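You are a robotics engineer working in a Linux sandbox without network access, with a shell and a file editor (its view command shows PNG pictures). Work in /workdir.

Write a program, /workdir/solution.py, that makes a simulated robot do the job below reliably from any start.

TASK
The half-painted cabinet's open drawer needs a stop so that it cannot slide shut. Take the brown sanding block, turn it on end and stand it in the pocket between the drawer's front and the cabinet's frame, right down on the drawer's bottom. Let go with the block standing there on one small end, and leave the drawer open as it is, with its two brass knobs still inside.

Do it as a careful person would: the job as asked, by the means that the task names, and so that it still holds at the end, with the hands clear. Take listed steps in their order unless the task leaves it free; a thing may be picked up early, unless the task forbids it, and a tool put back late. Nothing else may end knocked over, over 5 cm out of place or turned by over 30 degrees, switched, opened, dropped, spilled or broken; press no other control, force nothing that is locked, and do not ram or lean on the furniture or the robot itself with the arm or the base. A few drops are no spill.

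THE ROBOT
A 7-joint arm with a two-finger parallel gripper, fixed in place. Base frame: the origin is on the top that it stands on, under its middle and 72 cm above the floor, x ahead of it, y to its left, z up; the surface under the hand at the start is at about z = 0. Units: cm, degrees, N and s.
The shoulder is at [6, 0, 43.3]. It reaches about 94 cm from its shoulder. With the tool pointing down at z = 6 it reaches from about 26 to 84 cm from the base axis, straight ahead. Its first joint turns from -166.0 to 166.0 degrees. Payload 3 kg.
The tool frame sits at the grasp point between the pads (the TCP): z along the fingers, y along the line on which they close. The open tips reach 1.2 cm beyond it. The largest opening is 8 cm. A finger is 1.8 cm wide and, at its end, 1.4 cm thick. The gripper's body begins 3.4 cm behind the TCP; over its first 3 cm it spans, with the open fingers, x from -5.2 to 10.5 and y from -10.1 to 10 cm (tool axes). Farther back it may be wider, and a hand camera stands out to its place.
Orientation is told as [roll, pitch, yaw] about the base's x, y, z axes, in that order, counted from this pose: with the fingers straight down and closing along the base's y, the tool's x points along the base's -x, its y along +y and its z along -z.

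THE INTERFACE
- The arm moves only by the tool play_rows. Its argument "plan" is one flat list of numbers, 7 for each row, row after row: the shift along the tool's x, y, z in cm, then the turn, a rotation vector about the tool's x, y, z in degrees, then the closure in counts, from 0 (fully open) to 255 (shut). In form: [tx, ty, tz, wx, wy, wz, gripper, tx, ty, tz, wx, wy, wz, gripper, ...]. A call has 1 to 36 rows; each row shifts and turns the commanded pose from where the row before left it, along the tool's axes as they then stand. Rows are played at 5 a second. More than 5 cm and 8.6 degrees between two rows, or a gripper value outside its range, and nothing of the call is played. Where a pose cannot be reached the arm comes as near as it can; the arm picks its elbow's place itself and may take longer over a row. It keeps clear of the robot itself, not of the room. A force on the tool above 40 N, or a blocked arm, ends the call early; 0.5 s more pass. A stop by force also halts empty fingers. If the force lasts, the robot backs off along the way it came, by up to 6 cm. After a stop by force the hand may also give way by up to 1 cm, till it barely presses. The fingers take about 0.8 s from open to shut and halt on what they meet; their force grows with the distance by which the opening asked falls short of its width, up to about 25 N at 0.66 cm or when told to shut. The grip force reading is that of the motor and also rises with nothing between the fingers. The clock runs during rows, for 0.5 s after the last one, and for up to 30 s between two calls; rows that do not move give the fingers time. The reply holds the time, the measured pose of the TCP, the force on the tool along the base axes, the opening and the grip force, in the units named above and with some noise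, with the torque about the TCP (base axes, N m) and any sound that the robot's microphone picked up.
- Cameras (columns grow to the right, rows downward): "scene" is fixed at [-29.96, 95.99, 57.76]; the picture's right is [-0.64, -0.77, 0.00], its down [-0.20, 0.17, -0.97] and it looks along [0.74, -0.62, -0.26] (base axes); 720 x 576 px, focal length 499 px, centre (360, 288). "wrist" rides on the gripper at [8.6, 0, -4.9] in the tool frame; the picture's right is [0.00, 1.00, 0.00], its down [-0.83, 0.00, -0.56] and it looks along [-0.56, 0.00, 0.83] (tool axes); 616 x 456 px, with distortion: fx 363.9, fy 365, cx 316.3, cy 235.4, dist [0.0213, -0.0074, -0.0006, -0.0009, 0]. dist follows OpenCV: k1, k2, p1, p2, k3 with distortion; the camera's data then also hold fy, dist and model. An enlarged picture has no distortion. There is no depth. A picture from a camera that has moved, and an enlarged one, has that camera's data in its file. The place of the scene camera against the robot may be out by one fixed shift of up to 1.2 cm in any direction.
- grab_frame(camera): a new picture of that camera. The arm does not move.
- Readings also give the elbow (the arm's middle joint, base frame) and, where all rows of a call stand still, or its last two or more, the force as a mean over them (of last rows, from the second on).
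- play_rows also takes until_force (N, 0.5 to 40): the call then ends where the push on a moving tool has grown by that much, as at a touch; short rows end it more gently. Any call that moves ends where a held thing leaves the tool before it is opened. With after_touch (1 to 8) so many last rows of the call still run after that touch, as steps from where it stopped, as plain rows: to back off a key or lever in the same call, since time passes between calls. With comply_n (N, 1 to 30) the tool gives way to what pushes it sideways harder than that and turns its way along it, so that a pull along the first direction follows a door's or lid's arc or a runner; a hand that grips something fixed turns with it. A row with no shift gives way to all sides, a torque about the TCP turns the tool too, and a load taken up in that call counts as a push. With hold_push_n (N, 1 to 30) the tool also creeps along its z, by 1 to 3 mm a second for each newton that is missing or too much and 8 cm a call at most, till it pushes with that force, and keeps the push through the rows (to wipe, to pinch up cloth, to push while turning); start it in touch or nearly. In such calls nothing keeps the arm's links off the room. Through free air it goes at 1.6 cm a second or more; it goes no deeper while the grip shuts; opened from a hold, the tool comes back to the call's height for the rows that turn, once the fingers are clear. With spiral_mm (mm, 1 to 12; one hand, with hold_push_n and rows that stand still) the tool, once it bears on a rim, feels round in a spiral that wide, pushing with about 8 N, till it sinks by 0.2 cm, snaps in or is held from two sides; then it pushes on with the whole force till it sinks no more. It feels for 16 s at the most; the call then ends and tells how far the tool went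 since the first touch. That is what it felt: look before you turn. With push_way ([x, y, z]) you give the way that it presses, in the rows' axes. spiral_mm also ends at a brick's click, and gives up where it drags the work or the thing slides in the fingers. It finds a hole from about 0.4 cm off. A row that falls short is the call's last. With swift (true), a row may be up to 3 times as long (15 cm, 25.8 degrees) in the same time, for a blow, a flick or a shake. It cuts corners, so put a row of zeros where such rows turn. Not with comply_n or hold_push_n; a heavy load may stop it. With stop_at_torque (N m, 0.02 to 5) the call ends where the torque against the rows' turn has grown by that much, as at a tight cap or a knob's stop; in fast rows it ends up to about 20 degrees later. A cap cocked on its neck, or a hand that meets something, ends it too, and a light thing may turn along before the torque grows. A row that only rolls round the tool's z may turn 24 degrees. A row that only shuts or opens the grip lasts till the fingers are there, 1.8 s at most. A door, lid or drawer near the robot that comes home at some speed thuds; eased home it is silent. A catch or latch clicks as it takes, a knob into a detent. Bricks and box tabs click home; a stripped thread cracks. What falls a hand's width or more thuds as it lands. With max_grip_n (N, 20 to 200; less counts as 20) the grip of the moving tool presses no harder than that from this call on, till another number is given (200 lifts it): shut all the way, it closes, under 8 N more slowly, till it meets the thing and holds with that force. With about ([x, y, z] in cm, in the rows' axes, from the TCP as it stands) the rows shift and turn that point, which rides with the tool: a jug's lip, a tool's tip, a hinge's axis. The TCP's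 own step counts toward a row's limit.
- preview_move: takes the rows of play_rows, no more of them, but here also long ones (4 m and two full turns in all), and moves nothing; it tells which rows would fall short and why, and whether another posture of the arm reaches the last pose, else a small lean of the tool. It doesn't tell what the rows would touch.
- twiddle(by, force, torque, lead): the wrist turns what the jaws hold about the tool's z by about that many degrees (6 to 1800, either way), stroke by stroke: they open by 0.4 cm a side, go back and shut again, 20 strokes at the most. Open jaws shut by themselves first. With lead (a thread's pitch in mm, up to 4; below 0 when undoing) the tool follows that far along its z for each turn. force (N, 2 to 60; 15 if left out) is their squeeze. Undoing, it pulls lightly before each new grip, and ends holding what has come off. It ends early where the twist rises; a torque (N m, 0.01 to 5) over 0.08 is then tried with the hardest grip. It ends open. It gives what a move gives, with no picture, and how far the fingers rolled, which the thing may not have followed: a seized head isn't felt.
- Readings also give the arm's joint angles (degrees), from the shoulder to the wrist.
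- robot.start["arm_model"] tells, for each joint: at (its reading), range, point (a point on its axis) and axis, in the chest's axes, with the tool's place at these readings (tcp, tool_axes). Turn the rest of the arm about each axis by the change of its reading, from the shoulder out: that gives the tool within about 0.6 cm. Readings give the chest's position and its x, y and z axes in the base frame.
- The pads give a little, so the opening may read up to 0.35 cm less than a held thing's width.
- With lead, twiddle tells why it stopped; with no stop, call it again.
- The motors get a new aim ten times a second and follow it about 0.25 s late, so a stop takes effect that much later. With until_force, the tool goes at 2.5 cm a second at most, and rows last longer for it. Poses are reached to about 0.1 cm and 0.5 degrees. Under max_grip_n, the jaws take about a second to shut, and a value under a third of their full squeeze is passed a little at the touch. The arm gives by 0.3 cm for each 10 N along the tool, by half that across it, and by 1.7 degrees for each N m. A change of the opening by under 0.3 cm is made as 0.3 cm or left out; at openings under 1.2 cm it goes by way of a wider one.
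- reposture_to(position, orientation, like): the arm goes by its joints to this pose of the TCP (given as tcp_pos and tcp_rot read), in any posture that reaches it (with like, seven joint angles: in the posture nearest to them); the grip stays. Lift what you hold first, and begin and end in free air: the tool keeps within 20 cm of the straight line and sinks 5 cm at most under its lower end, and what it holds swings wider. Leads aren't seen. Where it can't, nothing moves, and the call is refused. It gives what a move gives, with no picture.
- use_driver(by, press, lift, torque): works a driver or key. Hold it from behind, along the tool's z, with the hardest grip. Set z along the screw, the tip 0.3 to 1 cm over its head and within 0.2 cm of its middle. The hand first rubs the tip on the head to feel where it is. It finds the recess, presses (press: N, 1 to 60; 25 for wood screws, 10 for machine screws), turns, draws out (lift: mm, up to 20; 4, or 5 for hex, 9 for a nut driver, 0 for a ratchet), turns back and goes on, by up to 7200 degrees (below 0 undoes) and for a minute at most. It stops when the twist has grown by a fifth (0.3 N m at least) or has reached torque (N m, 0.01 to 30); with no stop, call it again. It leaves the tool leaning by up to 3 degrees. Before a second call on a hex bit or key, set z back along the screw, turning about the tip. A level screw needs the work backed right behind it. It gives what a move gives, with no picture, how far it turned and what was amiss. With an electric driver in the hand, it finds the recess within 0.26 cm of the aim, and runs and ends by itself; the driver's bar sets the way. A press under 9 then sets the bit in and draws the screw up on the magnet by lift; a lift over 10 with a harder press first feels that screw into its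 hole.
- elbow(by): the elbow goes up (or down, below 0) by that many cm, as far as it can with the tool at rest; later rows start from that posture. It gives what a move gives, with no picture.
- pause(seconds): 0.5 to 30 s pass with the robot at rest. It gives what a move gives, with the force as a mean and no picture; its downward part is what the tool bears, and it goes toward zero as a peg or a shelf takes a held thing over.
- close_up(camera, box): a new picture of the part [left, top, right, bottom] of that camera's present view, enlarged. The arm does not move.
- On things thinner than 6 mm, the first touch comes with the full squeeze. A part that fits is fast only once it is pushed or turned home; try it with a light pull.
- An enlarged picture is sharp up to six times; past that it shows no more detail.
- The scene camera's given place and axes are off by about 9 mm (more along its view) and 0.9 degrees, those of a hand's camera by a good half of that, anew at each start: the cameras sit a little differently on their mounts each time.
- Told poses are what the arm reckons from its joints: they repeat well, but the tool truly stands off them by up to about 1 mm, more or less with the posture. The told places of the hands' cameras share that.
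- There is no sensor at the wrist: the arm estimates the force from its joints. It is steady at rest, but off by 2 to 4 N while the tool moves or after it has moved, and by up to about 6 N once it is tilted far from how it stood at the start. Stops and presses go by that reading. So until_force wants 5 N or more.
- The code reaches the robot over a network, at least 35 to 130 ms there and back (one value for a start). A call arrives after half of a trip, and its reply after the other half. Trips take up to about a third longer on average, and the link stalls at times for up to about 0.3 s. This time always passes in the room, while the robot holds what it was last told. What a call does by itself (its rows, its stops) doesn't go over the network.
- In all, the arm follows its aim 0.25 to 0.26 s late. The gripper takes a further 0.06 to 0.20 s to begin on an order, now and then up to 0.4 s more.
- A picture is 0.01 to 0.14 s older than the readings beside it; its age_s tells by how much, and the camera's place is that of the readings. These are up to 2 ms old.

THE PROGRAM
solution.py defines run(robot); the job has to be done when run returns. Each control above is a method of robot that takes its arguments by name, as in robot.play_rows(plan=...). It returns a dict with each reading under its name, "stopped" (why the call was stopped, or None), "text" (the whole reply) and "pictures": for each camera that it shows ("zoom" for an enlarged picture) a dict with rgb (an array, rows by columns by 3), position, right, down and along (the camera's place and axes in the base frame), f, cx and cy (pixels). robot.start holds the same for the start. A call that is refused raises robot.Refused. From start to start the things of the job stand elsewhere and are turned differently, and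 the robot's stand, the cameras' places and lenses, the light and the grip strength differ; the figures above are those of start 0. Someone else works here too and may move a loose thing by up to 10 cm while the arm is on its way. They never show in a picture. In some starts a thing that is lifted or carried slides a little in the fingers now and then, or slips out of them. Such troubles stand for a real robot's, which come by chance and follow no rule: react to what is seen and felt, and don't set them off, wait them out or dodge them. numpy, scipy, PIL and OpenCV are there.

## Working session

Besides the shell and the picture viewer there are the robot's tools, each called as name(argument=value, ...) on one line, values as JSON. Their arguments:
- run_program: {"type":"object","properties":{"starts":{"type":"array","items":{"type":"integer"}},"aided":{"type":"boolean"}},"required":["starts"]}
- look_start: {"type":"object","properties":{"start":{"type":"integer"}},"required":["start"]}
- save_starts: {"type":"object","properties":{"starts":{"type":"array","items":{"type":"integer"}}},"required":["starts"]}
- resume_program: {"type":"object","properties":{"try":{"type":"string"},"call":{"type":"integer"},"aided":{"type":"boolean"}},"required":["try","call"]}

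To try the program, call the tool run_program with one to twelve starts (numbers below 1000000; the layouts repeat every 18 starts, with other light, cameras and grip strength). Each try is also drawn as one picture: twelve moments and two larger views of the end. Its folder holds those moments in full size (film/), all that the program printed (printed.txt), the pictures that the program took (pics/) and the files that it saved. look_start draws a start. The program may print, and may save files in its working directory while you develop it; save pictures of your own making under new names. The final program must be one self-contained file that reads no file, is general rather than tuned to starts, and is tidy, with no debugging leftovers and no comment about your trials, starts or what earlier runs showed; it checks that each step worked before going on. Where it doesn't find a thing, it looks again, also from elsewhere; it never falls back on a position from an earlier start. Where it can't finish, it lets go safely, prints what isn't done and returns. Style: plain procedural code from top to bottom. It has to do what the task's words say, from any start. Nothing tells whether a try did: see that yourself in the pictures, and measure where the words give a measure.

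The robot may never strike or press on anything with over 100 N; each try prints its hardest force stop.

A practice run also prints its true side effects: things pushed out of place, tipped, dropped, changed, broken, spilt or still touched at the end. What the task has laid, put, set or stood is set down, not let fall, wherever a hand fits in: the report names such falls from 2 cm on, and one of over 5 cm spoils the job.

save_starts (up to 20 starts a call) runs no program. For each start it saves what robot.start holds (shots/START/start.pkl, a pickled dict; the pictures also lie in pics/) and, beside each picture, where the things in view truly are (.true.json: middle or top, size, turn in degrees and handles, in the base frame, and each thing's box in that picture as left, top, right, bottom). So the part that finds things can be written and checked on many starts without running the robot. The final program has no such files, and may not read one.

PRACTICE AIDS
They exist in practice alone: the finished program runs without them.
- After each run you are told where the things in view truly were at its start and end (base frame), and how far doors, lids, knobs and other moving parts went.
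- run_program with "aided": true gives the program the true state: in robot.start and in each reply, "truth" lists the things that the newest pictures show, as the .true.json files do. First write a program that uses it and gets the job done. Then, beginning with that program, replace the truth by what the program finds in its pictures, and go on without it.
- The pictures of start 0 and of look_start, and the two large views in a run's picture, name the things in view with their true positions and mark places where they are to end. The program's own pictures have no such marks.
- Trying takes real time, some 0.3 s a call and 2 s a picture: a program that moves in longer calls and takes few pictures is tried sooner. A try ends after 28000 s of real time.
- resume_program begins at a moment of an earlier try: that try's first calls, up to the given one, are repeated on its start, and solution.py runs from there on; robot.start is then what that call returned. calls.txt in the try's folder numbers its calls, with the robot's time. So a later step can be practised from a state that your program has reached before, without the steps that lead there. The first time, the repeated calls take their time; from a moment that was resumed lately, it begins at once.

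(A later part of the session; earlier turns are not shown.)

View /workdir/dev/hm.png

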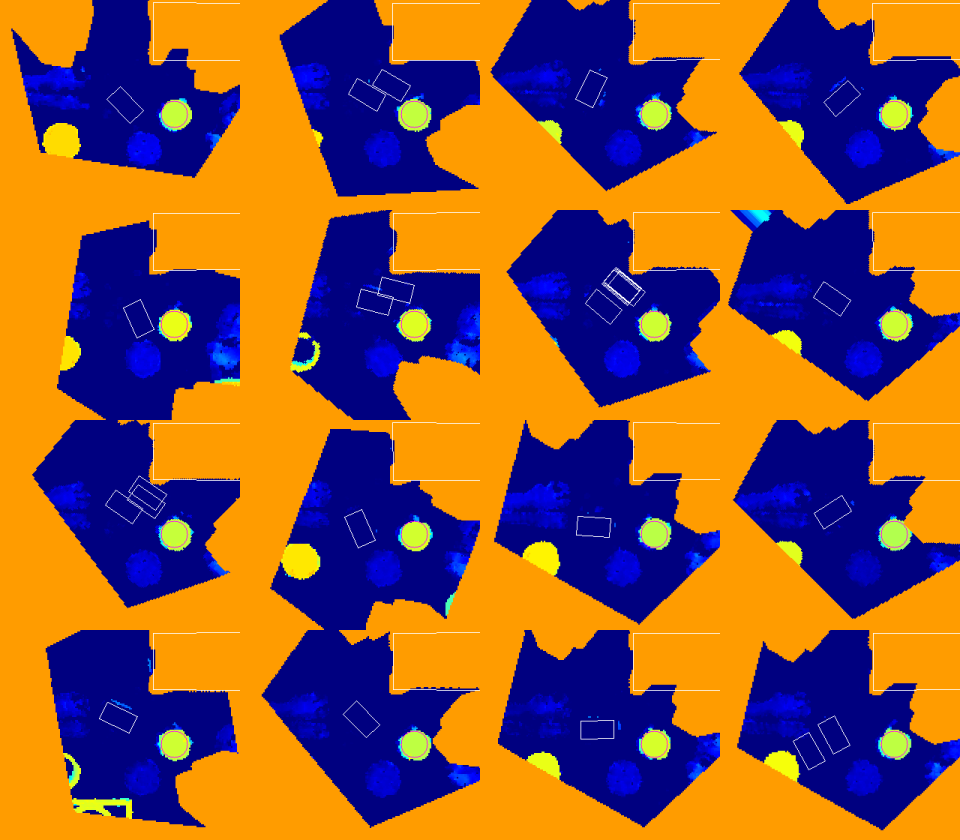

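```bash
cd /workdir/dev; wc S.py; sed -n 1,420p S.py
```

```text
 1353  8373 70268 S.py
"""Stand the sanding block on end in the cabinet's open drawer.

The block is taken with a slanted grip, stood on a clear spot of the bench, taken again
from above and lowered into the drawer. Units are cm, degrees and N; poses are 4 x 4 matrices.
"""
import itertools

import cv2
import numpy as np
from scipy import ndimage
from scipy.optimize import least_squares, minimize
from scipy.sparse.csgraph import dijkstra
from scipy.spatial import cKDTree
from scipy.spatial.transform import Rotation

# The block's axes are its length, width and thickness.
BLOCK = np.array([11.0, 6.2, 3.0])
BLOCK_ROUNDING = np.array([0.6, 0.6, 0.4])  # of the edges along each axis

# The cabinet's frame lies on the bench under the middle of its front: x to the back, y to the left.
HALF_WIDTH, HALF_INNER, DEPTH, TOP = 18.85, 16.7, 19.0, 51.8
SIDE_CREST = [(0, 43), (0, 52.6), (3.4, 53), (5.4, 53.8), (7, 55.7), (8.8, 58.4), (10.6, 59.5), (12.5, 59.5),
              (12.8, 62.1), (14.3, 65.2), (16, 67.1), (19, 68.1), (19, TOP)]
SIDE_FOOT = [(19, 0), (15, 0), (14.3, 3.2), (12.2, 4.6), (6.8, 4.6), (4.7, 3.2), (4, 0), (0, 0)]
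RAILS = [(9.8, 56.2), (15.8, 63.7)]
DRAWER_TRAVEL, DRAWER_FRONT = 13.0, 1.9
DRAWER_UNDER, DRAWER_BOTTOM, DRAWER_RIM = 41.6, 42.4, 50.4
WOOD, TEAL, WOOD_OR_TEAL, MIRROR = 1, 2, 3, 4

KNOB_RADIUS = 1.35
OPEN, SHUT = 0, 255
MOST_STEPS, MOST_SETBACKS = 50, 12
OVER_BENCH, OVER_DRAWER = 7.5, 11.5
# Grips, the preferred one first: (cost, slant of the fingers, roll, distance from the end that is to be the top).
GRIPS_LYING = [(0, 40, 180, 2.7), (0.5, 45, 180, 2.7), (1.5, 35, 180, 2.7), (0, 0, 180, 5.0),
               (1, 0, 180, 2.0), (1, 0, 0, 2.0), (1, 20, 180, 2.0), (2, 18, 0, 2.4), (3, -18, 180, 2.0), (3, -18, 0, 2.0)]
GRIPS_STANDING = [(0, 12, 0, 2.4), (1, 20, 0, 2.4), (1, 0, 0, 2.4), (3, 30, 0, 2.4), (8, 12, 90, 2.4)]

DOWN = np.diag([-1.0, 1.0, -1.0])
UP = np.array([0.0, 0.0, 1.0])
CORNERS = np.array(list(itertools.product((-0.5, 0.5), repeat=3)))


LOG=[]; TEST=None #DBG
def log(*a): LOG.append(' '.join(str(x) for x in a)) #DBG
class Trouble(Exception):
    """A step did not work."""


class NoWay(Trouble):
    """The arm cannot get there without touching something; it has not moved."""


# ---------------------------------------------------------------- geometry

def turn(axes, angles):
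    return Rotation.from_euler(axes, angles, degrees=True).as_matrix()


def pose(position=(0, 0, 0), rotation=np.eye(3)):
    matrix = np.eye(4)
    matrix[:3, :3], matrix[:3, 3] = rotation, position
    return matrix


def apply(matrix, points):
    return np.asarray(points, float) @ matrix[:3, :3].T + matrix[:3, 3]


def within(matrix, points):
    return (np.asarray(points, float) - matrix[:3, 3]) @ matrix[:3, :3]


def nudge(values):
    """The pose of a shift and a rotation vector, given as six numbers."""
    return pose(values[:3], Rotation.from_rotvec(values[3:6], degrees=True).as_matrix())


def raised(matrix, height):
    return pose(height * UP) @ matrix


def difference(a, b):
    """How far two poses are apart, in cm and in degrees."""
    return (np.linalg.norm(a[:3, 3] - b[:3, 3]),
            np.degrees(Rotation.from_matrix(a[:3, :3].T @ b[:3, :3]).magnitude()))


def heading(vector):
    return np.degrees(np.arctan2(vector[1], vector[0]))


def wrapped(angle, period=360):
    return (angle + period / 2) % period - period / 2


def lean(vector):
    """The angle of a unit vector from straight down."""
    return np.degrees(np.arccos(np.clip(-vector[2], -1, 1)))


def tilt(block):
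    """The angle by which the block's lowest face is off level."""
    return np.degrees(np.arccos(min(np.abs(block[2, :3]).max(), 1)))


def box_distance(points, low, high):
    beyond = np.maximum(np.asarray(low) - points, points - np.asarray(high))
    return np.linalg.norm(np.maximum(beyond, 0), axis=-1) + np.minimum(beyond.max(-1), 0)


# ---------------------------------------------------------------- pictures

def make_view(picture):
    """A picture with its camera's pose, its lens and its colours balanced on the grey surroundings."""
    rgb = cv2.GaussianBlur(np.asarray(picture["rgb"], np.float32), (0, 0), 0.7)
    high, low = rgb.max(2), rgb.min(2)
    grey = rgb[(high - low < 0.22 * high) & (low > 50) & (high < 250)]
    if len(grey) > 200:
        rgb = rgb / np.median(grey / grey.mean(1, keepdims=True), axis=0)
    hue, saturation, value = cv2.split(cv2.cvtColor(rgb / 255, cv2.COLOR_RGB2HSV))
    axes = Rotation.from_matrix(np.column_stack([picture["right"], picture["down"], picture["along"]])).as_matrix()
    return {"pose": pose(picture["position"], axes), "rgb": rgb, "grey": rgb.mean(2),
            "hue": hue, "saturation": saturation, "value": value,
            "focal": np.array([picture["f"], picture.get("fy", picture["f"])]),
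            "centre": np.array([picture["cx"], picture["cy"]]) - 0.5,
            "dist": np.asarray(picture.get("dist", np.zeros(5)), float),
            "fingers": np.zeros(hue.shape, bool)}


def project(view, points):
    local = within(view["pose"], points)
    depth = np.maximum(local[..., 2], 0.5)
    x, y = local[..., 0] / depth, local[..., 1] / depth
    k1, k2, p1, p2, k3 = view["dist"]
    r2 = np.minimum(x * x + y * y, 1.5)
    gain = 1 + r2 * (k1 + r2 * (k2 + r2 * k3)) + 2 * (p1 * np.clip(y, -1, 1) + p2 * np.clip(x, -1, 1))
    return np.stack([x * gain + p2 * r2, y * gain + p1 * r2], -1) * view["focal"] + view["centre"]


def rays(view, pixels):
    """The directions, in the base frame, in which these pixels look."""
    flat = (np.asarray(pixels, float).reshape(-1, 1, 2) - view["centre"]) / view["focal"]
    flat = cv2.undistortPoints(flat, np.eye(3), view["dist"])[:, 0]
    return np.column_stack([flat, np.ones(len(flat))]) @ view["pose"][:3, :3].T


def on_level(view, pixels, height):
    origin, way = view["pose"][:3, 3], rays(view, pixels)
    return origin + way * ((height - origin[2]) / np.minimum(way[:, 2:], -1e-3))


def sample(image, pixels, outside=0.0):
    return ndimage.map_coordinates(image, [pixels[..., 1], pixels[..., 0]], np.float32, order=1, cval=outside)


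def fill(canvas, pixels, label):
    cv2.fillPoly(canvas, [np.round(np.clip(pixels, -3e4, 3e4) * 16).astype(np.int32)], label, shift=4)


def hull_mask(view, points):
    canvas = np.zeros(view["grey"].shape, np.uint8)
    fill(canvas, cv2.convexHull(project(view, points).astype(np.float32))[:, 0], 1)
    return canvas > 0


def grown(mask, pixels):
    return cv2.dilate(mask.astype(np.uint8), cv2.getStructuringElement(cv2.MORPH_ELLIPSE, (2 * pixels + 1,) * 2)) > 0


def coloured(view, hues, saturations):
    return ((view["hue"] > hues[0]) & (view["hue"] < hues[1]) & (view["value"] > 0.08)
            & (view["saturation"] > saturations[0]) & (view["saturation"] < saturations[1]))


# ---------------------------------------------------------------- finding the cabinet

def box_faces(low, high, label, front=None, top=None):
    faces = []
    for axis, side in itertools.product(range(3), (0, 1)):
        picks = np.roll([[side, 0, 0], [side, 0, 1], [side, 1, 1], [side, 1, 0]], axis, axis=1)
        special = {(0, 0): front, (2, 1): top}.get((axis, side))
        faces.append((np.where(picks, high, low).astype(float), np.eye(3)[axis] * (2 * side - 1), special or label))
    return faces


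def side_faces(sign):
    inner, outer = sign * HALF_INNER, sign * HALF_WIDTH
    outline = SIDE_CREST + SIDE_FOOT
    faces = [([(x, inner, z) for x, z in outline], (0, -sign, 0), WOOD),
             ([(x, inner, z) for x, z in SIDE_CREST], (0, -sign, 0), TEAL)]
    for index, ((x0, z0), (x1, z1)) in enumerate(zip(outline, outline[1:] + outline[:1])):
        faces.append(([(x0, inner, z0), (x1, inner, z1), (x1, outer, z1), (x0, outer, z0)], (z0 - z1, 0, x1 - x0),
                      TEAL if index < len(SIDE_CREST) - 2 else WOOD_OR_TEAL))
    return faces + [([(x, outer, z) for x, z in outline], (0, sign, 0), WOOD)]


def cabinet_faces(eye, drawer_out):
    """The faces of the cabinet that look toward an eye in its frame, as (corners, label) from far to near."""
    body = box_faces((0, -HALF_INNER, 8), (DEPTH, HALF_INNER, TOP), WOOD, top=TEAL)
    body.append(([(0, -12, 14.3), (0, 12, 14.3), (0, 12, 35.5), (0, -12, 35.5)], (-1, 0, 0), MIRROR))
    for x, z in RAILS:
        body += box_faces((x - 0.9, -HALF_INNER, z - 0.9), (x + 0.9, HALF_INNER, z + 0.9), TEAL)
    drawer = box_faces((DRAWER_FRONT - drawer_out, -16.3, DRAWER_UNDER), (0, 16.3, DRAWER_RIM - 0.4), WOOD)
    drawer += box_faces((-drawer_out, -16.6, DRAWER_UNDER), (DRAWER_FRONT - drawer_out, 16.6, DRAWER_RIM), WOOD,
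                        front=WOOD_OR_TEAL)
    near = 1 if eye[1] > 0 else -1
    faces = side_faces(-near) + (body + side_faces(near) if abs(eye[1]) > HALF_INNER else side_faces(near) + body)
    faces = faces + drawer if eye[0] < 0 else drawer + faces
    return [(corners, label) for corners, normal, label in faces if np.dot(eye - corners[0], normal) > 0]


def in_front(corners, depths):
    """The part of a polygon where the depth, given for its corners, is above zero."""
    kept = []
    for a, b, near, far in zip(corners, np.roll(corners, -1, axis=0), depths, np.roll(depths, -1)):
        if near > 0:
            kept.append(a)
        if (near > 0) != (far > 0):
            kept.append(a + (b - a) * near / (near - far))
    return kept


def draw_cabinet(view, cabinet, drawer_out, step=1):
    camera = np.linalg.inv(cabinet) @ view["pose"]
    faces = []
    for corners, label in cabinet_faces(camera[:3, 3], drawer_out):
        depths = within(camera, corners)[:, 2] - 3
        if depths.max() > 0:
            faces.append((corners if depths.min() > 0 else in_front(np.array(corners, float), depths), label))
    canvas = np.zeros(view["grey"][::step, ::step].shape, np.uint8)
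    if faces:
        pixels = project(view, apply(cabinet, np.concatenate([corners for corners, _ in faces]))) / step
        for corners, label in faces:
            fill(canvas, pixels[:len(corners)], label)
            pixels = pixels[len(corners):]
    return canvas


def cabinet_colours(view):
    return coloured(view, (12, 48), (0.24, 0.9)), coloured(view, (165, 205), (0.25, 1.1))


def fit_cabinet(view, guess, reach, step):
    """Refine (x, y, yaw) or (x, y, yaw, drawer's travel); also gives the score and the share of agreeing pixels."""
    wood, teal = (mask[::step, ::step] for mask in cabinet_colours(view))
    seen = ~view["fingers"][::step, ::step]
    votes = seen * np.stack([0 * wood, 2.0 * wood + 0.7 * teal - 1, 0.7 * wood + 2.5 * teal - 1,
                             2.0 * (wood | teal) - 1, 0 * wood])

    def drawn(values):
        cabinet = pose((values[0], values[1], 0), turn("z", values[2]))
        return draw_cabinet(view, cabinet, values[3] if len(values) > 3 else DRAWER_TRAVEL, step)

    def cost(values):
        return -np.take_along_axis(votes, drawn(values)[None], 0).sum()

    simplex = guess + np.vstack([np.zeros(len(guess)), np.diag([1, 1, 2, 0.5][:len(guess)]) * reach])
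    best = minimize(cost, guess, method="Nelder-Mead",
                    options={"initial_simplex": simplex, "xatol": 0.04 * reach, "fatol": 5, "maxfev": 200})
    covered = np.isin(drawn(best.x), (WOOD, TEAL, WOOD_OR_TEAL)) & seen
    return best.x, -best.fun, (covered & (wood | teal)).sum() / max(covered.sum(), 0.02 * covered.size)


def search_cabinet(view):
    """The cabinet's (x, y, yaw) from a picture that shows most of it, or None."""
    wood, teal = (cv2.GaussianBlur(mask.astype(np.float32), (0, 0), 6) for mask in cabinet_colours(view))
    wood_points = [(x, y, z) for x in (2, 17) for y in (-17, 17) for z in (8, 20, 32, 44)]
    wood_points += [(-10, y, 46) for y in (-14, 14)]
    teal_points = [(x, y, z) for x, z in RAILS + [(2, TOP)] for y in (-16, 0, 16)]
    places = np.array([(x, y, 0) for x in range(-100, 101, 4) for y in range(-100, 101, 4) if 30 < np.hypot(x, y) < 105])
    guesses = []
    for yaw in range(0, 360, 15):
        facing = places[places @ turn("z", yaw)[:, 0] > 10]
        score = sum(np.sqrt(sample(mask, project(view, facing[:, None] + points @ turn("z", yaw).T), 0.1)).sum(1)
                    for mask, points in ((wood, np.array(wood_points)), (teal, np.array(teal_points))))
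        guesses.append((score.max(), *facing[score.argmax(), :2], yaw))
    fits = [fit_cabinet(view, np.array(guess[1:], float), 5, 4) for guess in sorted(guesses, reverse=True)[:8]]
    found, _, share = fit_cabinet(view, max(fits, key=lambda fit: fit[1])[0], 2, 2)
    return found if share > 0.6 else None


# ---------------------------------------------------------------- finding the block

def resting(face, x, y, yaw, level=0.0):
    """The block's pose with its axis number `face` upright."""
    return pose((x, y, level + BLOCK[face] / 2), turn("z", yaw) @ np.roll(np.eye(3), face + 1, axis=1))


def place_of(block):
    """The (face, x, y, yaw) nearest to a pose of the block."""
    face = int(np.abs(block[2, :3]).argmax())
    return face, block[0, 3], block[1, 3], heading(block[:3, (face + 1) % 3])


def cork_mask(view):
    mask = coloured(view, (22, 42), (0.3, 0.68)).astype(np.uint8)
    return cv2.morphologyEx(mask, cv2.MORPH_OPEN, np.ones((3, 3), np.uint8)) > 0


def block_candidates(view, hidden):
    """Places that explain a brown patch of the picture, the likeliest first, as (overlap, (face, x, y, yaw))."""
    patches, _ = ndimage.label(cork_mask(view) & ~hidden)
    found = []
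    for number, (rows, columns) in enumerate(ndimage.find_objects(patches), 1):
        pixels = np.argwhere(patches[rows, columns] == number)[:, ::-1] + (columns.start, rows.start)
        middle = on_level(view, pixels.mean(0), 2)[0]
        scale = view["focal"][0] / within(view["pose"], middle)[2]
        if np.hypot(*middle[:2]) > 105 or not 10 < len(pixels) / scale ** 2 < 250:
            continue
        low = np.maximum(pixels.min(0) - int(8 * scale), 0)
        high = pixels.max(0) + int(8 * scale)
        step = max(1, int(scale / 5))
        window = np.s_[low[1]:high[1]:step, low[0]:high[0]:step]
        patch, weight = patches[window] == number, np.where(hidden[window], 0.3, 1.0)

        def mismatch(values, face):
            outline = project(view, apply(resting(face, *values), CORNERS * (BLOCK - 0.1)))
            outline = cv2.convexHull(((outline - low) / step).astype(np.float32))[:, 0]
            canvas = np.zeros(patch.shape, np.uint8)
            fill(canvas, outline, 1)
            cut_off = 0.3 * max(cv2.contourArea(outline) - float(canvas.sum()), 0)
            return 1 - (patch & (canvas > 0)).sum() / (weight[patch | (canvas > 0)].sum() + cut_off)

        fits = []
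        for face in range(3):
            x, y, _ = on_level(view, pixels.mean(0), BLOCK[face] / 2)[0]
            guess = min((np.array([x, y, yaw]) for yaw in range(0, 180, 12)), key=lambda values: mismatch(values, face))
            simplex = guess + np.vstack([np.zeros(3), np.diag([1, 1, 8])])
            fit = minimize(mismatch, guess, (face,), "Nelder-Mead",
                           options={"initial_simplex": simplex, "xatol": 0.1, "maxfev": 100})
            fits.append((1 - fit.fun, (face, *fit.x)))
        found.append(max(fits, key=lambda fit: fit[0]))
    return sorted(found, key=lambda fit: -fit[0])


def scale_at(view, points):
    """Pixels for each cm at these points."""
    return view["focal"][0] / np.maximum(within(view["pose"], points)[..., 2], 5)


def outline_pixels(view, block, points, radii, normals):
    placed = apply(block, points)
    return project(view, placed) + normals * (radii * scale_at(view, placed) + 0.4)[:, None]


def block_edges(view, hidden, block, reach):
    """Edges near the block's expected outline, as (points, radii, normals, pixels), and which parts are in sight."""
    corners = project(view, apply(block, CORNERS * (BLOCK - 1)))
    ring = cv2.convexHull(corners.astype(np.float32), returnPoints=False)[:, 0]
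    points, radii, normals = [], [], []
    for a, b in zip(ring, np.roll(ring, -1)):
        edge, along = CORNERS[b] - CORNERS[a], corners[b] - corners[a]
        radius, length = BLOCK_ROUNDING[np.abs(edge).argmax()], np.linalg.norm(along)
        for share in np.linspace(0.05, 0.95, min(1 + int(length / 4), 3 + int(1.5 * np.abs(edge) @ BLOCK))):
            points.append((CORNERS[a] + share * edge) * (BLOCK - 2 * radius))
            radii.append(radius)
            normals.append(np.array([along[1], -along[0]]) / length)
    points, radii, normals = np.array(points), np.array(radii), np.array(normals)
    offsets = np.arange(-reach, reach, 0.5)[:, None] * normals[:, None]
    probes = outline_pixels(view, block, points, radii, normals)[:, None] + offsets
    brown = np.clip((view["rgb"][..., 0] - view["rgb"][..., 2]) / (view["grey"] + 10), 0, 0.6)
    drop = -ndimage.gaussian_filter1d(sample(brown, probes), 2, axis=1, order=1)
    pixels = probes[np.arange(len(points)), drop.argmax(1)]
    in_sight = sample(hidden.astype(np.float32), probes, 1.0).max(1) < 0.5
    found = in_sight & (drop.max(1) > 0.025)
    return (points[found], radii[found], normals[found], pixels[found]), in_sight


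def edge_errors(view, block, edges):
    """How far the edges lie from the block's outline, in cm."""
    points, radii, normals, pixels = edges
    off = ((outline_pixels(view, block, points, radii, normals) - pixels) * normals).sum(1)
    return off / scale_at(view, apply(block, points))


def speckle(view, hidden, block):
    """How speckled the picture is where the block should be: cork is, plain wood is not."""
    inside = hull_mask(view, apply(block, CORNERS * (BLOCK - 1.2))) & ~hidden
    grain = cv2.cornerMinEigenVal(np.log(view["grey"] + 12).astype(np.float32), 5)
    return np.sqrt(max(np.median(grain[inside]), 0)) if inside.any() else 0.0


def refine_block(view, hidden, place, expected):
    """Fit (face, x, y, yaw) to the block's outline; gives (share of it found, place, edges), or None.

    Where the block is not expected, its outline has to show well or its face has to be speckled.
    """
    face, *values = place
    scale = scale_at(view, resting(*place)[:3, 3])
    for reach in (1.2, 0.6, 0.35):
        edges, in_sight = block_edges(view, hidden, resting(face, *values), 3 + reach * scale)
        if len(edges[0]) < 18:
            return None
        fit = least_squares(lambda trial: edge_errors(view, resting(face, *trial), edges), values,
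                            loss="cauchy", f_scale=0.3 * reach, x_scale=(1, 1, 10))
        values = fit.x
    block, close = resting(face, *values), np.abs(fit.fun) < 0.2 + 1 / scale
    share = close.sum() / len(in_sight)
    log('refine',face,np.round(values,2),close.sum(),in_sight.sum(),len(in_sight),round(speckle(view, hidden, block),3)) #DBG
    if close.sum() < 0.65 * in_sight.sum():
        return None
    if ((expected and difference(block, resting(*place))[0] < 1.5) or share > 0.72
            or (share > 0.5 and speckle(view, hidden, block) > 0.025)):
        return share, (face, *values), tuple(part[close] for part in edges)
    return None


def corrected(world, view):
    """A wrist view with the camera where it truly sits, and with the fingers marked."""
    view = {**view, "pose": view["told"] @ nudge(world["mount"])}
    finger = np.array([(x, view["opening"] / 2 + y, z) for x in (-1.1, 1.1)
                       for y, z in ((0, 1.2), (1.4, 1.2), (0, -0.9), (1, -3.4), (2.8, -3.4), (2.8, -2.2))])
    fingers = hull_mask(view, apply(view["tool"], finger)) | hull_mask(view, apply(view["tool"], finger * (1, -1, 1)))
    return {**view, "fingers": grown(fingers, 12 if mount_known(world) else 50)}


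def hidden_part(world, view):
    cabinet = draw_cabinet(view, world["cabinet"], world["drawer_out"]) > 0
    return grown(cabinet, 8) | view["fingers"]
```

```bash
cd /workdir/dev; sed -n 421,900p S.py
```

```text
def mount_known(world):
    """Whether the block, at one place, was seen from sides different enough to tell how the camera sits."""
    return any(difference(spot["sights"][0][0]["told"], view["told"])[1] > 50
               for spot in world["spots"] for view, _ in spot["sights"])


def adjust(spots, mount):
    """Fit the camera's mount and the block's places to all sights; also gives the newest sight's error."""
    def errors(values):
        return [edge_errors({**view, "pose": view["told"] @ nudge(values)}, resting(spot["place"][0], *place), edges)
                for spot, place in zip(spots, values[6:].reshape(-1, 3)) for view, edges in spot["sights"]]

    def weighed(values):
        return np.concatenate([np.concatenate(errors(values)) / 0.15, values[:3] / 0.45, values[3:6] / 0.3])

    values = least_squares(weighed, np.concatenate([mount] + [spot["place"][1:] for spot in spots]), method="lm").x
    spots = [{**spot, "place": (spot["place"][0], *place)} for spot, place in zip(spots, values[6:].reshape(-1, 3))]
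    return spots, values[:6], np.abs(errors(values)[-1]).mean()


def sight_block(world, view):
    """Look for the block on the bench in a wrist view, and learn its place and the camera's mount from it."""
    hidden = hidden_part(world, view)
    guesses = [place for overlap, place in block_candidates(view, hidden)[:3] if overlap > 0.45]
    known = None if world["block"] is None else place_of(world["block"])
    if known:
        guesses = [known] + [(face, x, y, known[3] + wrapped(yaw - known[3], 180)) for face, x, y, yaw in guesses]
    fits = [fit for fit in (refine_block(view, hidden, guess, guess is known) for guess in guesses) if fit]
    if not fits:
        world["block"] = None
        return False
    _, place, edges = max(fits, key=lambda fit: fit[0])
    readings = [world["spots"] + [{"place": place, "sights": [(view, edges)], "touched": False}]]
    for last in world["spots"][-1:]:
        if not last["touched"] and np.less(difference(resting(*place), resting(*last["place"])), (3, 4)).all():
            readings.insert(0, world["spots"][:-1] + [{**last, "sights": last["sights"] + [(view, edges)]}])
    for spots in readings:
        spots, mount, error = adjust(spots, world["mount"])
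        log('adjust',len(spots),np.round(spots[-1]['place'],2),mount.round(2),round(error,2)) #DBG
        if error < 0.12:
            break
    world.update(spots=spots, mount=mount, block=resting(*spots[-1]["place"]))
    return True


# ---------------------------------------------------------------- following the block by its speckles

def face_marks(view, block, margin):
    """For each face that is in good view, its speckles as (points in the block's frame, descriptors)."""
    marks = {}
    eye = within(block, view["pose"][:3, 3])
    shade = np.log(view["grey"] + 12)
    for axis, side in itertools.product(range(3), (-1, 1)):
        normal, across, down = np.roll(np.eye(3), -axis, axis=0)
        middle = side * normal * BLOCK / 2
        if side * normal @ (eye - middle) < 0.2 * np.linalg.norm(eye - middle):
            continue
        corner = middle - (across + down) * (BLOCK / 2 + margin)
        steps = np.array([across, down]) / 24
        columns, rows = np.meshgrid(*(np.arange((BLOCK @ way + 2 * margin) * 24) for way in (across, down)))
        pixels = project(view, apply(block, corner + np.stack([columns, rows], -1) @ steps))
        usable = ~grown(sample(view["fingers"].astype(np.float32), pixels, 1.0) > 0.5, 4)
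        image = sample(shade, pixels, float(np.median(shade)))
        image = np.clip(128 + 350 * (image - cv2.GaussianBlur(image, (0, 0), 10)), 0, 255).astype(np.uint8)
        keys, descriptors = cv2.SIFT_create(nfeatures=1500).detectAndCompute(image, usable.astype(np.uint8))
        if len(keys) > 10:
            marks[axis, side] = corner + np.array([key.pt for key in keys]) @ steps, descriptors
    return marks


def match_block(view, marks, guess):
    """The pose near the guess at which the picture shows the block's known speckles, or None."""
    points, pixels = [], []
    for face, (seen, descriptors) in face_marks(view, guess, 2.5).items():
        if face not in marks:
            continue
        pairs = [best for best, second in cv2.BFMatcher().knnMatch(marks[face][1], descriptors, k=2)
                 if best.distance < 0.8 * second.distance]
        if len(pairs) < 10:
            continue
        known, now = marks[face][0][[pair.queryIdx for pair in pairs]], seen[[pair.trainIdx for pair in pairs]]
        _, agree = cv2.findHomography(np.delete(known, face[0], 1), np.delete(now, face[0], 1), cv2.RANSAC, 0.08)
        if agree is not None and agree.sum() >= 10:
            points.extend(known[agree[:, 0] > 0])
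            pixels.extend(project(view, apply(guess, now[agree[:, 0] > 0])))
    if len(points) < 12:
        return None
    fit = least_squares(lambda trial: np.r_[(project(view, apply(guess @ nudge(trial), points)) - pixels).ravel(), trial / 30],
                        np.zeros(6), loss="soft_l1")
    log('match',len(points),fit.x.round(2),np.abs(fit.fun).mean().round(2)) #DBG
    near = np.less(difference(np.eye(4), nudge(fit.x)), (7, 45)).all()
    return guess @ nudge(fit.x) if near and np.abs(fit.fun).mean() < 1.5 else None


def follow_block(view, marks, guess, pivot):
    """The block's pose, where it may have swung from the guess about a point, in the plane of the pads; or None."""
    hinge = pose(pivot, view["tool"][:3, :3])
    for swing in (0, -25, 25, -50, 50, -75, 75):
        swung = hinge @ pose(rotation=turn("y", swing)) @ np.linalg.inv(hinge) @ guess
        block = match_block(view, marks, swung)
        if block is not None and np.greater(difference(block, swung), (1, 3)).any():
            block = match_block(view, marks, block)
        if block is not None:
            return block
    return None


# ---------------------------------------------------------------- the things on the bench

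def stereo_points(view, hidden, others):
    """The points in space of a picture's edges, matched in the other (view, hidden) pairs level by level."""
    def detail(each, mask):
        image, weight = np.log(each["grey"] + 12), np.where(mask, 1e-4, 1).astype(np.float32)
        around = cv2.GaussianBlur(image * weight, (0, 0), 3) / cv2.GaussianBlur(weight, (0, 0), 3)
        return weight * (cv2.GaussianBlur(image, (0, 0), 0.7) - around)

    def summed(image):
        return cv2.blur(image, (5, 5))

    own = np.ascontiguousarray(detail(view, hidden)[::2, ::2])
    rows, columns = np.indices(own.shape)
    origin = view["pose"][:3, 3]
    way = rays(view, 2 * np.stack([columns, rows], -1)).reshape(*own.shape, 3)
    way /= np.minimum(way[..., 2:], -0.2)
    nearest = max(origin[2] - 42, 14)
    levels = origin[2] - 1 / np.arange(1 / (origin[2] + 3), 1 / nearest, 1 / (view["focal"][0] * 7))
    power = summed(own * own)
    worst = np.ones((len(levels), *own.shape), np.float32)
    for other, other_hidden in others:
        layers = np.dstack([detail(other, other_hidden), ~other_hidden]).astype(np.float32)
        for index, level in enumerate(levels):
            where = project(other, origin + way * (level - origin[2])).astype(np.float32)
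            warped, seen = cv2.split(cv2.remap(layers, where, None, cv2.INTER_LINEAR))
            match = 2 * summed(own * warped) / (power + summed(warped * warped) + 1e-5)
            worst[index] = np.minimum(worst[index], np.where(seen > 0.99, match, -1))
    best = np.clip(worst.argmax(0), 1, len(levels) - 2)
    below, peak, above = (worst[best + shift, rows, columns] for shift in (-1, 0, 1))
    rival = np.where(np.abs(np.arange(len(levels))[:, None, None] - best) > 4, worst, -1).max(0)
    good = (peak > 0.7) & (peak > rival + 0.1) & (np.abs(own) > 0.015) & ~hidden[::2, ::2]
    between = np.clip((above - below) / np.maximum(4 * peak - 2 * above - 2 * below, 1e-3), -0.5, 0.5)
    heights = np.interp((best + between)[good], np.arange(len(levels)), levels)
    return origin + way[good] * (heights - origin[2])[:, None]


def map_bench(world, views):
    """Enter what three parallel wrist views show on the bench, the block apart, in the height map."""
    views = [corrected(world, view) for view in views]
    masks = [hidden_part(world, view) for view in views]
    block = apply(world["block"], CORNERS * BLOCK)
    pairs = [(view, mask | grown(hull_mask(view, block), 8)) for view, mask in zip(views, masks)]
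    points = np.concatenate([stereo_points(*pairs[index], pairs[:index] + pairs[index + 1:]) for index in range(3)])
    points = points[cKDTree(points).query_ball_point(points, 1.0, return_length=True) > 14]
    floor = np.dstack([cell_places(), np.zeros(world["heights"].shape)])
    seen = np.ones(world["heights"].shape, bool)
    for view, mask in zip(views, masks):
        seen &= sample(mask.astype(np.float32), project(view, floor), 1.0) < 0.5
        seen &= sample(view["fingers"].astype(np.float32), project(view, floor + UNSEEN_HEIGHT * UP), 1.0) < 0.5
    heights = np.zeros(seen.shape)
    np.maximum.at(heights, cells(points), points[:, 2])
    # A jar's or tub's rim shows only in parts, so the whole circle round them counts as taken.
    vessels, count = ndimage.label(grown(heights > 5, 4))
    for number in range(1, count + 1):
        rim = (vessels == number) & (heights > 5)
        middle, radius = cv2.minEnclosingCircle(floor[rim, :2].astype(np.float32))
        if radius < 8:
            inside = np.linalg.norm(floor[..., :2] - middle, axis=2) < radius - 0.7
            heights[inside] = np.maximum(heights[inside], np.percentile(heights[rim], 90))
            world["vessels"].append((middle, radius))
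    set_heights(world, np.maximum(heights, np.where(seen, 0, world["heights"])))
    world["bare"] |= seen
    world["bare"][cells(points)] = False


def find_knobs(world, view):
    """The brass knobs that a view shows in the drawer, as (x, y) in the cabinet's frame."""
    patches, count = ndimage.label(ndimage.binary_fill_holes(coloured(view, (42, 65), (0.35, 1.1)) & ~view["fingers"]))
    knobs = []
    for number in np.flatnonzero(np.bincount(patches.ravel())[1:] > 40) + 1:
        pixels = np.argwhere(patches == number)[:, ::-1]
        middle = on_level(view, pixels.mean(0), DRAWER_BOTTOM + 2)[0]
        area = len(pixels) * (within(view["pose"], middle)[2] / view["focal"][0]) ** 2
        x, y, _ = within(world["cabinet"], middle)
        if 1.5 < area < 15 and -world["drawer_out"] < x < 4 and abs(y) < 16:
            knobs.append((x, y))
    return knobs


# ---------------------------------------------------------------- the arm and its clearance

# Spheres (x, y, z, radius) round the hand, in the tool's frame.
HAND = np.array([(0, y, z, 2.3) for y in np.linspace(-8.4, 8.4, 7) for z in (-5.4, -9.6)]
                + [(-4.2, y, z, 1.4) for y in (-0.8, 0.8) for z in (-5.6, -7.6)]
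                + [(9.5, 0, -6.8, 2.3), (5.5, 0, -8.4, 1.5), (0, -7.5, -14, 3.0), (0, 8.5, -12.5, 2.8)]
                + [(0, 0, z, 5.3) for z in (-15, -20, -25)])
FINGERS = np.array([(0, side * y, z, 1.0) for side in (-1, 1) for y, z in ((4.6, 0.2), (4.9, -1.2), (5.9, -2.6))])
# Spheres round the links: (joint, joint whose axis runs along the link, distance along it,
# distance along the joint's own axis, radius).
LINKS = ([(1, 2, along, 0, 7.0) for along in (12, 19, 26)] + [(3, 2, 0, across, 7.0) for across in (-6, 0, 6)]
         + [(5, 4, along, 0, 7.0) for along in (-32, -27, -22)]
         + [(5, 4, -18, 5, 5.5), (5, 4, -13, 8, 5.0), (5, 4, -7, 9, 5.0), (5, 4, 0, 8, 6.2), (5, 4, 0, 1, 6.5)])
STAND = [((-22, -13, 0), (17, 24, 10)), ((-10, -12, 0), (17, 12, 50))]
POLE = ((-21, 14, 0), (-13, 23, 200))
CELL, REACH = 0.5, 110
LEVELS = np.array([1.0, 1.8, 2.8, 4, 5.5, 7, 8.2, 9.4, 10.6, 12, 15, 19, 24, 30, 36, 45, 70])
UNSEEN_HEIGHT = 11.5


def arm_frames(model, postures):
    """For each posture the joints' points and axes and the tool's pose."""
    rotation, shift = np.tile(np.eye(3), (len(postures), 1, 1)), np.tile(model["chest"], (len(postures), 1))
    points, axes = [], []
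    for point, axis, angle in zip(model["point"], model["axis"], np.radians(postures - model["at"]).T):
        points.append(rotation @ point + shift)
        axes.append(rotation @ axis)
        rotation = Rotation.from_rotvec(axes[-1] * angle[:, None]).as_matrix() @ rotation
        shift = points[-1] - rotation @ point
    tools = np.tile(np.eye(4), (len(postures), 1, 1))
    tools[:, :3, :3], tools[:, :3, 3] = rotation @ model["tool_axes"].T, rotation @ model["tcp"] + shift
    return np.stack(points, 1), np.stack(axes, 1), tools


def solve_postures(model, goals, seeds, rounds):
    """Postures near the seeds that reach the goals, and how freely the tool can move in each (0: not reached)."""
    low, high = model["range"].T + [[4], [-4]]
    postures = seeds.copy()
    for _ in range(rounds):
        points, axes, tools = arm_frames(model, postures)
        twist = Rotation.from_matrix(goals[:, :3, :3] @ tools[:, :3, :3].transpose(0, 2, 1)).as_rotvec()
        error = np.hstack([goals[:, :3, 3] - tools[:, :3, 3], 25 * twist])
        jacobian = np.concatenate([np.cross(axes, tools[:, None, :3, 3] - points), 25 * axes], 2)
        normal = jacobian.transpose(0, 2, 1) @ jacobian
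        change = np.degrees(jacobian @ np.linalg.solve(normal + 2 * np.eye(6), error[..., None]))[..., 0]
        postures += change / np.maximum(np.abs(change).max(1, keepdims=True) / 20, 1)
        postures[:, :6] = np.clip(postures[:, :6], low[:6], high[:6])
    postures[:, 6] = (postures[:, 6] - low[6]) % 360 + low[6]
    reached = (np.linalg.norm(error, axis=1) < 0.05) & ((postures > low + 2) & (postures < high - 2)).all(1)
    return postures, reached * np.sqrt(np.abs(np.linalg.eigvalsh(normal)[:, 0]))


def cabinet_distance(world, points):
    if world["cabinet"] is None:
        return np.full(points.shape[:-1], np.inf)
    local, out = within(world["cabinet"], points), world["drawer_out"]
    parts = [((0, -HALF_WIDTH, 0), (DEPTH, HALF_WIDTH, 53.3)),
             ((5, -HALF_WIDTH, 0), (DEPTH, HALF_WIDTH, 59.5)),
             ((12.5, -HALF_WIDTH, 0), (DEPTH, HALF_WIDTH, 68.1)),
             ((-out, -HALF_INNER, DRAWER_UNDER), (0, HALF_INNER, DRAWER_BOTTOM + 2.6)),
             ((-out, -HALF_INNER, DRAWER_UNDER), (DRAWER_FRONT - out, HALF_INNER, DRAWER_RIM)),
             ((-out, -HALF_INNER, DRAWER_UNDER), (0, -15.3, DRAWER_RIM)),
             ((-out, 15.3, DRAWER_UNDER), (0, HALF_INNER, DRAWER_RIM)),
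             ((-out - 4, -3, 41.5), (-out, 3, 49.5)),  # the drawer's pull
             ((-3, -16, 20.5), (0, -13, 23.5)),  # the door's knob
             ((0, -12, 52), (5.5, -3, 54.4)), ((0, -25, 52), (5.5, -12, 56)),  # the brush on the top
             ((DEPTH + 10, -200, 0), (100, 200, 200))]  # the wall
    return np.min([box_distance(local, *part) for part in parts], axis=0) - world["cabinet_doubt"]


def cell_places():
    middles = np.arange(-REACH, REACH, CELL) + CELL / 2
    return np.stack(np.meshgrid(middles, middles, indexing="ij"), -1)


def cells(points):
    return tuple(np.moveaxis(np.clip((points[..., :2] + REACH) / CELL, 0, 2 * REACH / CELL - 1).astype(int), -1, 0))


def clutter_distance(world, points):
    above = np.maximum(points[..., 2:] - LEVELS, 0).astype(np.float32)
    return np.sqrt((world["clutter"][cells(points)] ** 2 + above ** 2).min(-1))


def set_heights(world, heights):
    """Keep the bench's height map, and for each level every cell's distance from what reaches up to it."""
    world["heights"] = heights
    floors = np.r_[0.7, LEVELS[:-1]]
    world["clutter"] = CELL * np.dstack([np.minimum(cv2.distanceTransform((heights <= floor).astype(np.uint8), cv2.DIST_L2, 5), 400)
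                                         for floor in floors])


def block_spheres(block):
    core = [(x, y, 0) for x in (-4.1, -1.4, 1.4, 4.1) for y in (-1.7, 1.7)]
    return np.column_stack([apply(block, core), np.full(len(core), 2.2)])


def clearance(world, postures, held=None, at_work=False):
    """The least room, for each posture, between the arm with what it holds and everything else.

    At work the hand may be round the block and just above the bench.
    """
    points, axes, tools = arm_frames(world["arm"], postures)
    spheres = np.vstack([HAND, FINGERS] + ([] if held is None else [block_spheres(held)]))
    links = np.stack([points[:, joint] + along * axes[:, link] + across * axes[:, joint]
                      for joint, link, along, across, _ in LINKS], 1)
    centres = np.concatenate([links, spheres[:, :3] @ tools[:, :3, :3].transpose(0, 2, 1) + tools[:, None, :3, 3]], 1)
    radii = np.r_[[link[-1] for link in LINKS], spheres[:, 3]]
    distance = np.min([cabinet_distance(world, centres), clutter_distance(world, centres), box_distance(centres, *POLE)], axis=0)
    wrist = len(LINKS) - 2
    for part in STAND:
        distance[:, wrist:] = np.minimum(distance[:, wrist:], box_distance(centres[:, wrist:], *part))
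    distance[:, :len(LINKS)] = np.minimum(distance[:, :len(LINKS)], links[..., 2])
    if at_work:
        scrapes = (centres[..., 2] - radii)[:, :len(LINKS) + len(HAND)].min(1) < 0.8
        return np.where(scrapes, -1, (distance - radii).min(1))
    distance = np.minimum(distance, centres[..., 2])
    if world["block"] is not None:
        distance = np.minimum(distance, box_distance(within(world["block"], centres), -BLOCK / 2, BLOCK / 2))
    return (distance - radii).min(1)


def rank_tracks(world, tracks, costs, need, want, held=None, at_work=False):
    """Postures that follow each track of tool poses with the needed room, best first, as (cost, index, postures)."""
    if not tracks:
        return []
    swings = np.array([0, -30, 30, -60, 60])
    index = np.repeat(np.arange(len(tracks)), len(swings))
    tracks, swing = np.asarray(tracks), np.tile(swings, len(tracks))
    wrist = tracks[index, 0, :3, 3] - 20 * tracks[index, 0, :3, 2] - world["arm"]["point"][0]
    seeds = np.tile([0.0, 25, 0, 95, 0, 70, 0], (len(index), 1))
    seeds[:, 0], seeds[:, 2] = heading(wrist.T) + swing, -swing
    seeds[:, 6] = heading(wrist.T) - heading(-tracks[index, 0, :3, 0].T)
    postures, cost = seeds[:, None], np.asarray(costs, float)[index]
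    room, freedom = np.full(len(index), float(want)), np.full(len(index), 7.0)
    for step in range(tracks.shape[1]):
        solved, free = solve_postures(world["arm"], tracks[index, step], postures[:, -1], 12 if step else 35)
        keep = (free > 2) & ((step == 0) | (np.abs(solved - postures[:, -1]).max(1) < 40))
        if not keep.any():
            return []
        room[keep] = np.minimum(room[keep], clearance(world, solved[keep], held, at_work))
        keep &= room >= need
        postures = np.concatenate([postures, solved[:, None]], 1)[keep]
        index, cost, room, freedom = index[keep], cost[keep], room[keep], np.minimum(freedom, free)[keep]
        if not keep.any():
            return []
    postures = postures[:, 1:]
    cost += 10 * ((want - room) / (want - need)) ** 2 + 0.15 * (7 - freedom) ** 2 + np.abs(postures[:, 0, 2]) / 60
    cost += np.abs(postures[:, 0] - world["posture"]) @ [2, 2, 2, 2, 1, 1, 1] / 300
    return [(cost[best], index[best], postures[best], room[best], freedom[best]) for best in np.argsort(cost)]


def plan_route(world, goal):
    """Postures from the present one to the goal, joined by straight moves of the joints that keep clear of things."""
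    lever = np.array([1.1, 1.1, 0.9, 0.9, 0.45, 0.5, 0.2])
    ends = np.array([world["posture"], goal])

    def free(postures, margin):
        both = np.vstack([ends, postures])
        room = clearance(world, both, world["held"])
        if world["held"] is not None and margin > 3:  # Where there is a choice, nothing is carried over open paint.
            carried = (arm_frames(world["arm"], both)[2] @ world["held"])[:, :2, 3]
            for middle, radius in world["vessels"]:
                room = np.minimum(room, np.linalg.norm(carried - middle, axis=1) - radius)
        from_ends = np.linalg.norm((postures[:, None] - ends) * lever, axis=2)
        return room[2:] >= np.minimum(margin, (room[:2] - 0.4 + 0.1 * from_ends).min(1))

    def open_between(a, b, margin):
        return free(np.linspace(a, b, 2 + int(np.linalg.norm((b - a) * lever) / 1.5)), margin).all()

    chance = world["chance"]
    low, high = world["arm"]["range"].T + [[6], [-6]]
    for margin, count, spread in ((5, 300, 16), (4, 500, 25), (2.5, 800, 30)):
        nodes = ends[0] + np.clip(chance.uniform(-0.2, 1.2, (count, 1)), 0, 1) * (ends[1] - ends[0])
        nodes = np.clip(nodes + chance.normal(0, spread, nodes.shape) * chance.uniform(0.2, 1, (count, 1)), low, high)
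        nodes = np.vstack([ends, nodes[free(nodes, margin + 1)]])
        lengths = np.linalg.norm((nodes[:, None] - nodes) * lever, axis=2)
        lengths, checked = 3 + lengths + lengths ** 2 / 200, set()
        for _ in range(600):
            total, before = dijkstra(lengths, indices=1, return_predecessors=True)
            if not np.isfinite(total[0]):
                break
            route = [0]
            while route[-1] != 1:
                route.append(before[route[-1]])
            for a, b in set(zip(route, route[1:])) - checked:
                checked.add((a, b))
                if not open_between(nodes[a], nodes[b], margin):
                    lengths[a, b] = lengths[b, a] = np.inf
            if np.isfinite(lengths[route[:-1], route[1:]]).all():
                short = [0]
                while short[-1] != 1:
                    short.append(next(node for node in route[::-1] if open_between(nodes[short[-1]], nodes[node], margin)))
                return nodes[short]
    return None


# ---------------------------------------------------------------- moving and looking

def note(world, reply):
    """Keep a reply's readings; gives why the call was stopped, if it was."""
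    world["tool"] = pose(reply["tcp_pos"], turn("xyz", reply["tcp_rot"]) @ DOWN)
    world["posture"], world["opening"] = np.array(reply["joint angles"], float), reply["opening"]
    log('   @',reply['clock'],reply['tcp_pos'],reply['tcp_rot'],reply['ft_force'],reply['opening'],reply['grasp_force'],str(reply['stopped'])[:60],[l for l in reply['text'].split('\n') if l[:7]!='stopped' and l.split(':')[0] not in ('mean force','clock','tcp_pos','tcp_rot','ft_force','wrist_torque','opening','grasp_force','joint angles','elbow','chest position','chest axes',"joints allow a turn about the tool's z of")]) #DBG
    return reply["stopped"]


def travel(robot, world, route):
    for start, end in zip(route, route[1:]):
        legs = 1 + int((np.abs(end - start) / [40, 40, 40, 40, 60, 60, 120]).max())
        for posture in np.linspace(start, end, legs + 1)[1:]:
            tool = arm_frames(world["arm"], posture[None])[2][0]
            angles = Rotation.from_matrix(tool[:3, :3] @ DOWN).as_euler("xyz", degrees=True)
            reply = robot.reposture_to(position=tool[:3, 3].tolist(), orientation=angles.tolist(), like=posture.tolist())
            stopped = note(world, reply)
            log('travel',posture.round(0),'dev',np.abs(world['posture']-posture).max().round(1),'elbow',np.linalg.norm(np.diff(arm_frames(world['arm'],np.array([posture,world['posture']]))[0][:,3:5],axis=0),axis=2).round(1),'room',clearance(world,world['posture'][None],world['held']).round(1)) #DBG
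            if stopped:
                raise Trouble(f"the arm was stopped on its way ({stopped})")


def go_to_best(robot, world, ranked, aim):
    """Go to the start of the best track to which there is a way; gives its index and postures.

    Postures that have led to trouble come last.
    """
    def troubles(entry):
        return sum(np.abs(entry[2][0] - posture).max() < 12 for posture in world["shunned"])

    for _, index, postures, *_ in sorted(ranked, key=lambda entry: entry[0] + 5 * troubles(entry))[:8]:
        route = plan_route(world, postures[0])
        log('go',aim,len(ranked),index,np.round(_,1),None if route is None else len(route)) #DBG
        if route is not None:
            world["aim"] = postures[0]
            travel(robot, world, route)
            return index, postures
        world["shunned"].append(postures[0])
    raise NoWay(f"there is no clear way to {aim}")


def glide(robot, world, goal, step=1.5, **stops):
    """Move the tool straight to the goal; gives why it was stopped, if it was."""
    rotation, shift = world["tool"][:3, :3], goal[:3, 3] - world["tool"][:3, 3]
    twist = Rotation.from_matrix(rotation.T @ goal[:3, :3]).as_rotvec(degrees=True)
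    count = min(36, 1 + int(max(np.linalg.norm(shift) / step, np.linalg.norm(twist) / 3)))
    plan = []
    for row in range(count):
        axes = rotation @ Rotation.from_rotvec(twist * row / count, degrees=True).as_matrix()
        plan += [*(shift @ axes / count).tolist(), *(twist / count).tolist(), world["grip"]]
    log('glide',goal[:3,3].round(2),Rotation.from_matrix(goal[:3, :3] @ DOWN).as_euler("xyz", degrees=True).round(1),stops) #DBG
    return note(world, robot.play_rows(plan=plan, **stops))


def rise(robot, world, height):
    stopped = glide(robot, world, raised(world["tool"], height))
    if stopped:
        raise Trouble(f"the hand was stopped as it rose ({stopped})")


def set_grip(robot, world, closure):
    world["grip"] = closure
    note(world, robot.play_rows(plan=[0, 0, 0, 0, 0, 0, closure] * 3))


def room_along(world, goals, held=None):
    """The least room as the tool moves on through these poses; below zero where it cannot."""
    posture, room = world["posture"][None], np.inf
    for goal in goals:
        posture, freedom = solve_postures(world["arm"], goal[None], posture, 15)
        room = min(room, clearance(world, posture, held, at_work=True)[0] if freedom[0] > 1 else -9)
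    return room


def look(robot, world):
    """A wrist view, taken once the arm has settled."""
    note(world, robot.pause(seconds=0.5))
    reply = robot.grab_frame(camera="wrist") #DBG
    for t in reply.get('truth',[]): #DBG
        if t['name']=='sanding block': log('TRUTH',t['centre'],t['yaw'],t['tilt'],t['foot_top_z']) #DBG
        elif 'centre' in t and 'knob' not in t['name'] and np.linalg.norm(np.subtract(world.setdefault('T',{}).setdefault(t['name'],t['centre']),t['centre']))>0.3: log('MOVED',t['name'],world['T'].pop(t['name']),t['centre']) #DBG
    view = make_view(reply["pictures"]["wrist"]) #DBG
#REL    view = make_view(robot.grab_frame(camera="wrist")["pictures"]["wrist"])
    return corrected(world, {**view, "told": view["pose"], "tool": world["tool"], "opening": world["opening"]})


def go_look(robot, world, target, distances, bearings, aim, shifts=((0, 0, 0),)):
    """Wrist views down on the target, one for each shift; bearings maps the camera's possible headings to costs."""
    tracks, costs = [], []
    for (rank, distance), bearing, slant, side in itertools.product(enumerate(distances), bearings,
                                                                    (10, 24, 38, 52), (0, -20, 20)):
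        axes = turn("z", bearing) @ turn("x", side) @ turn("y", -slant) @ [[0, 1, 0], [1, 0, 0], [0, 0, -1]]
        eye = target - distance * axes @ (0, -0.15, 0.99)
```

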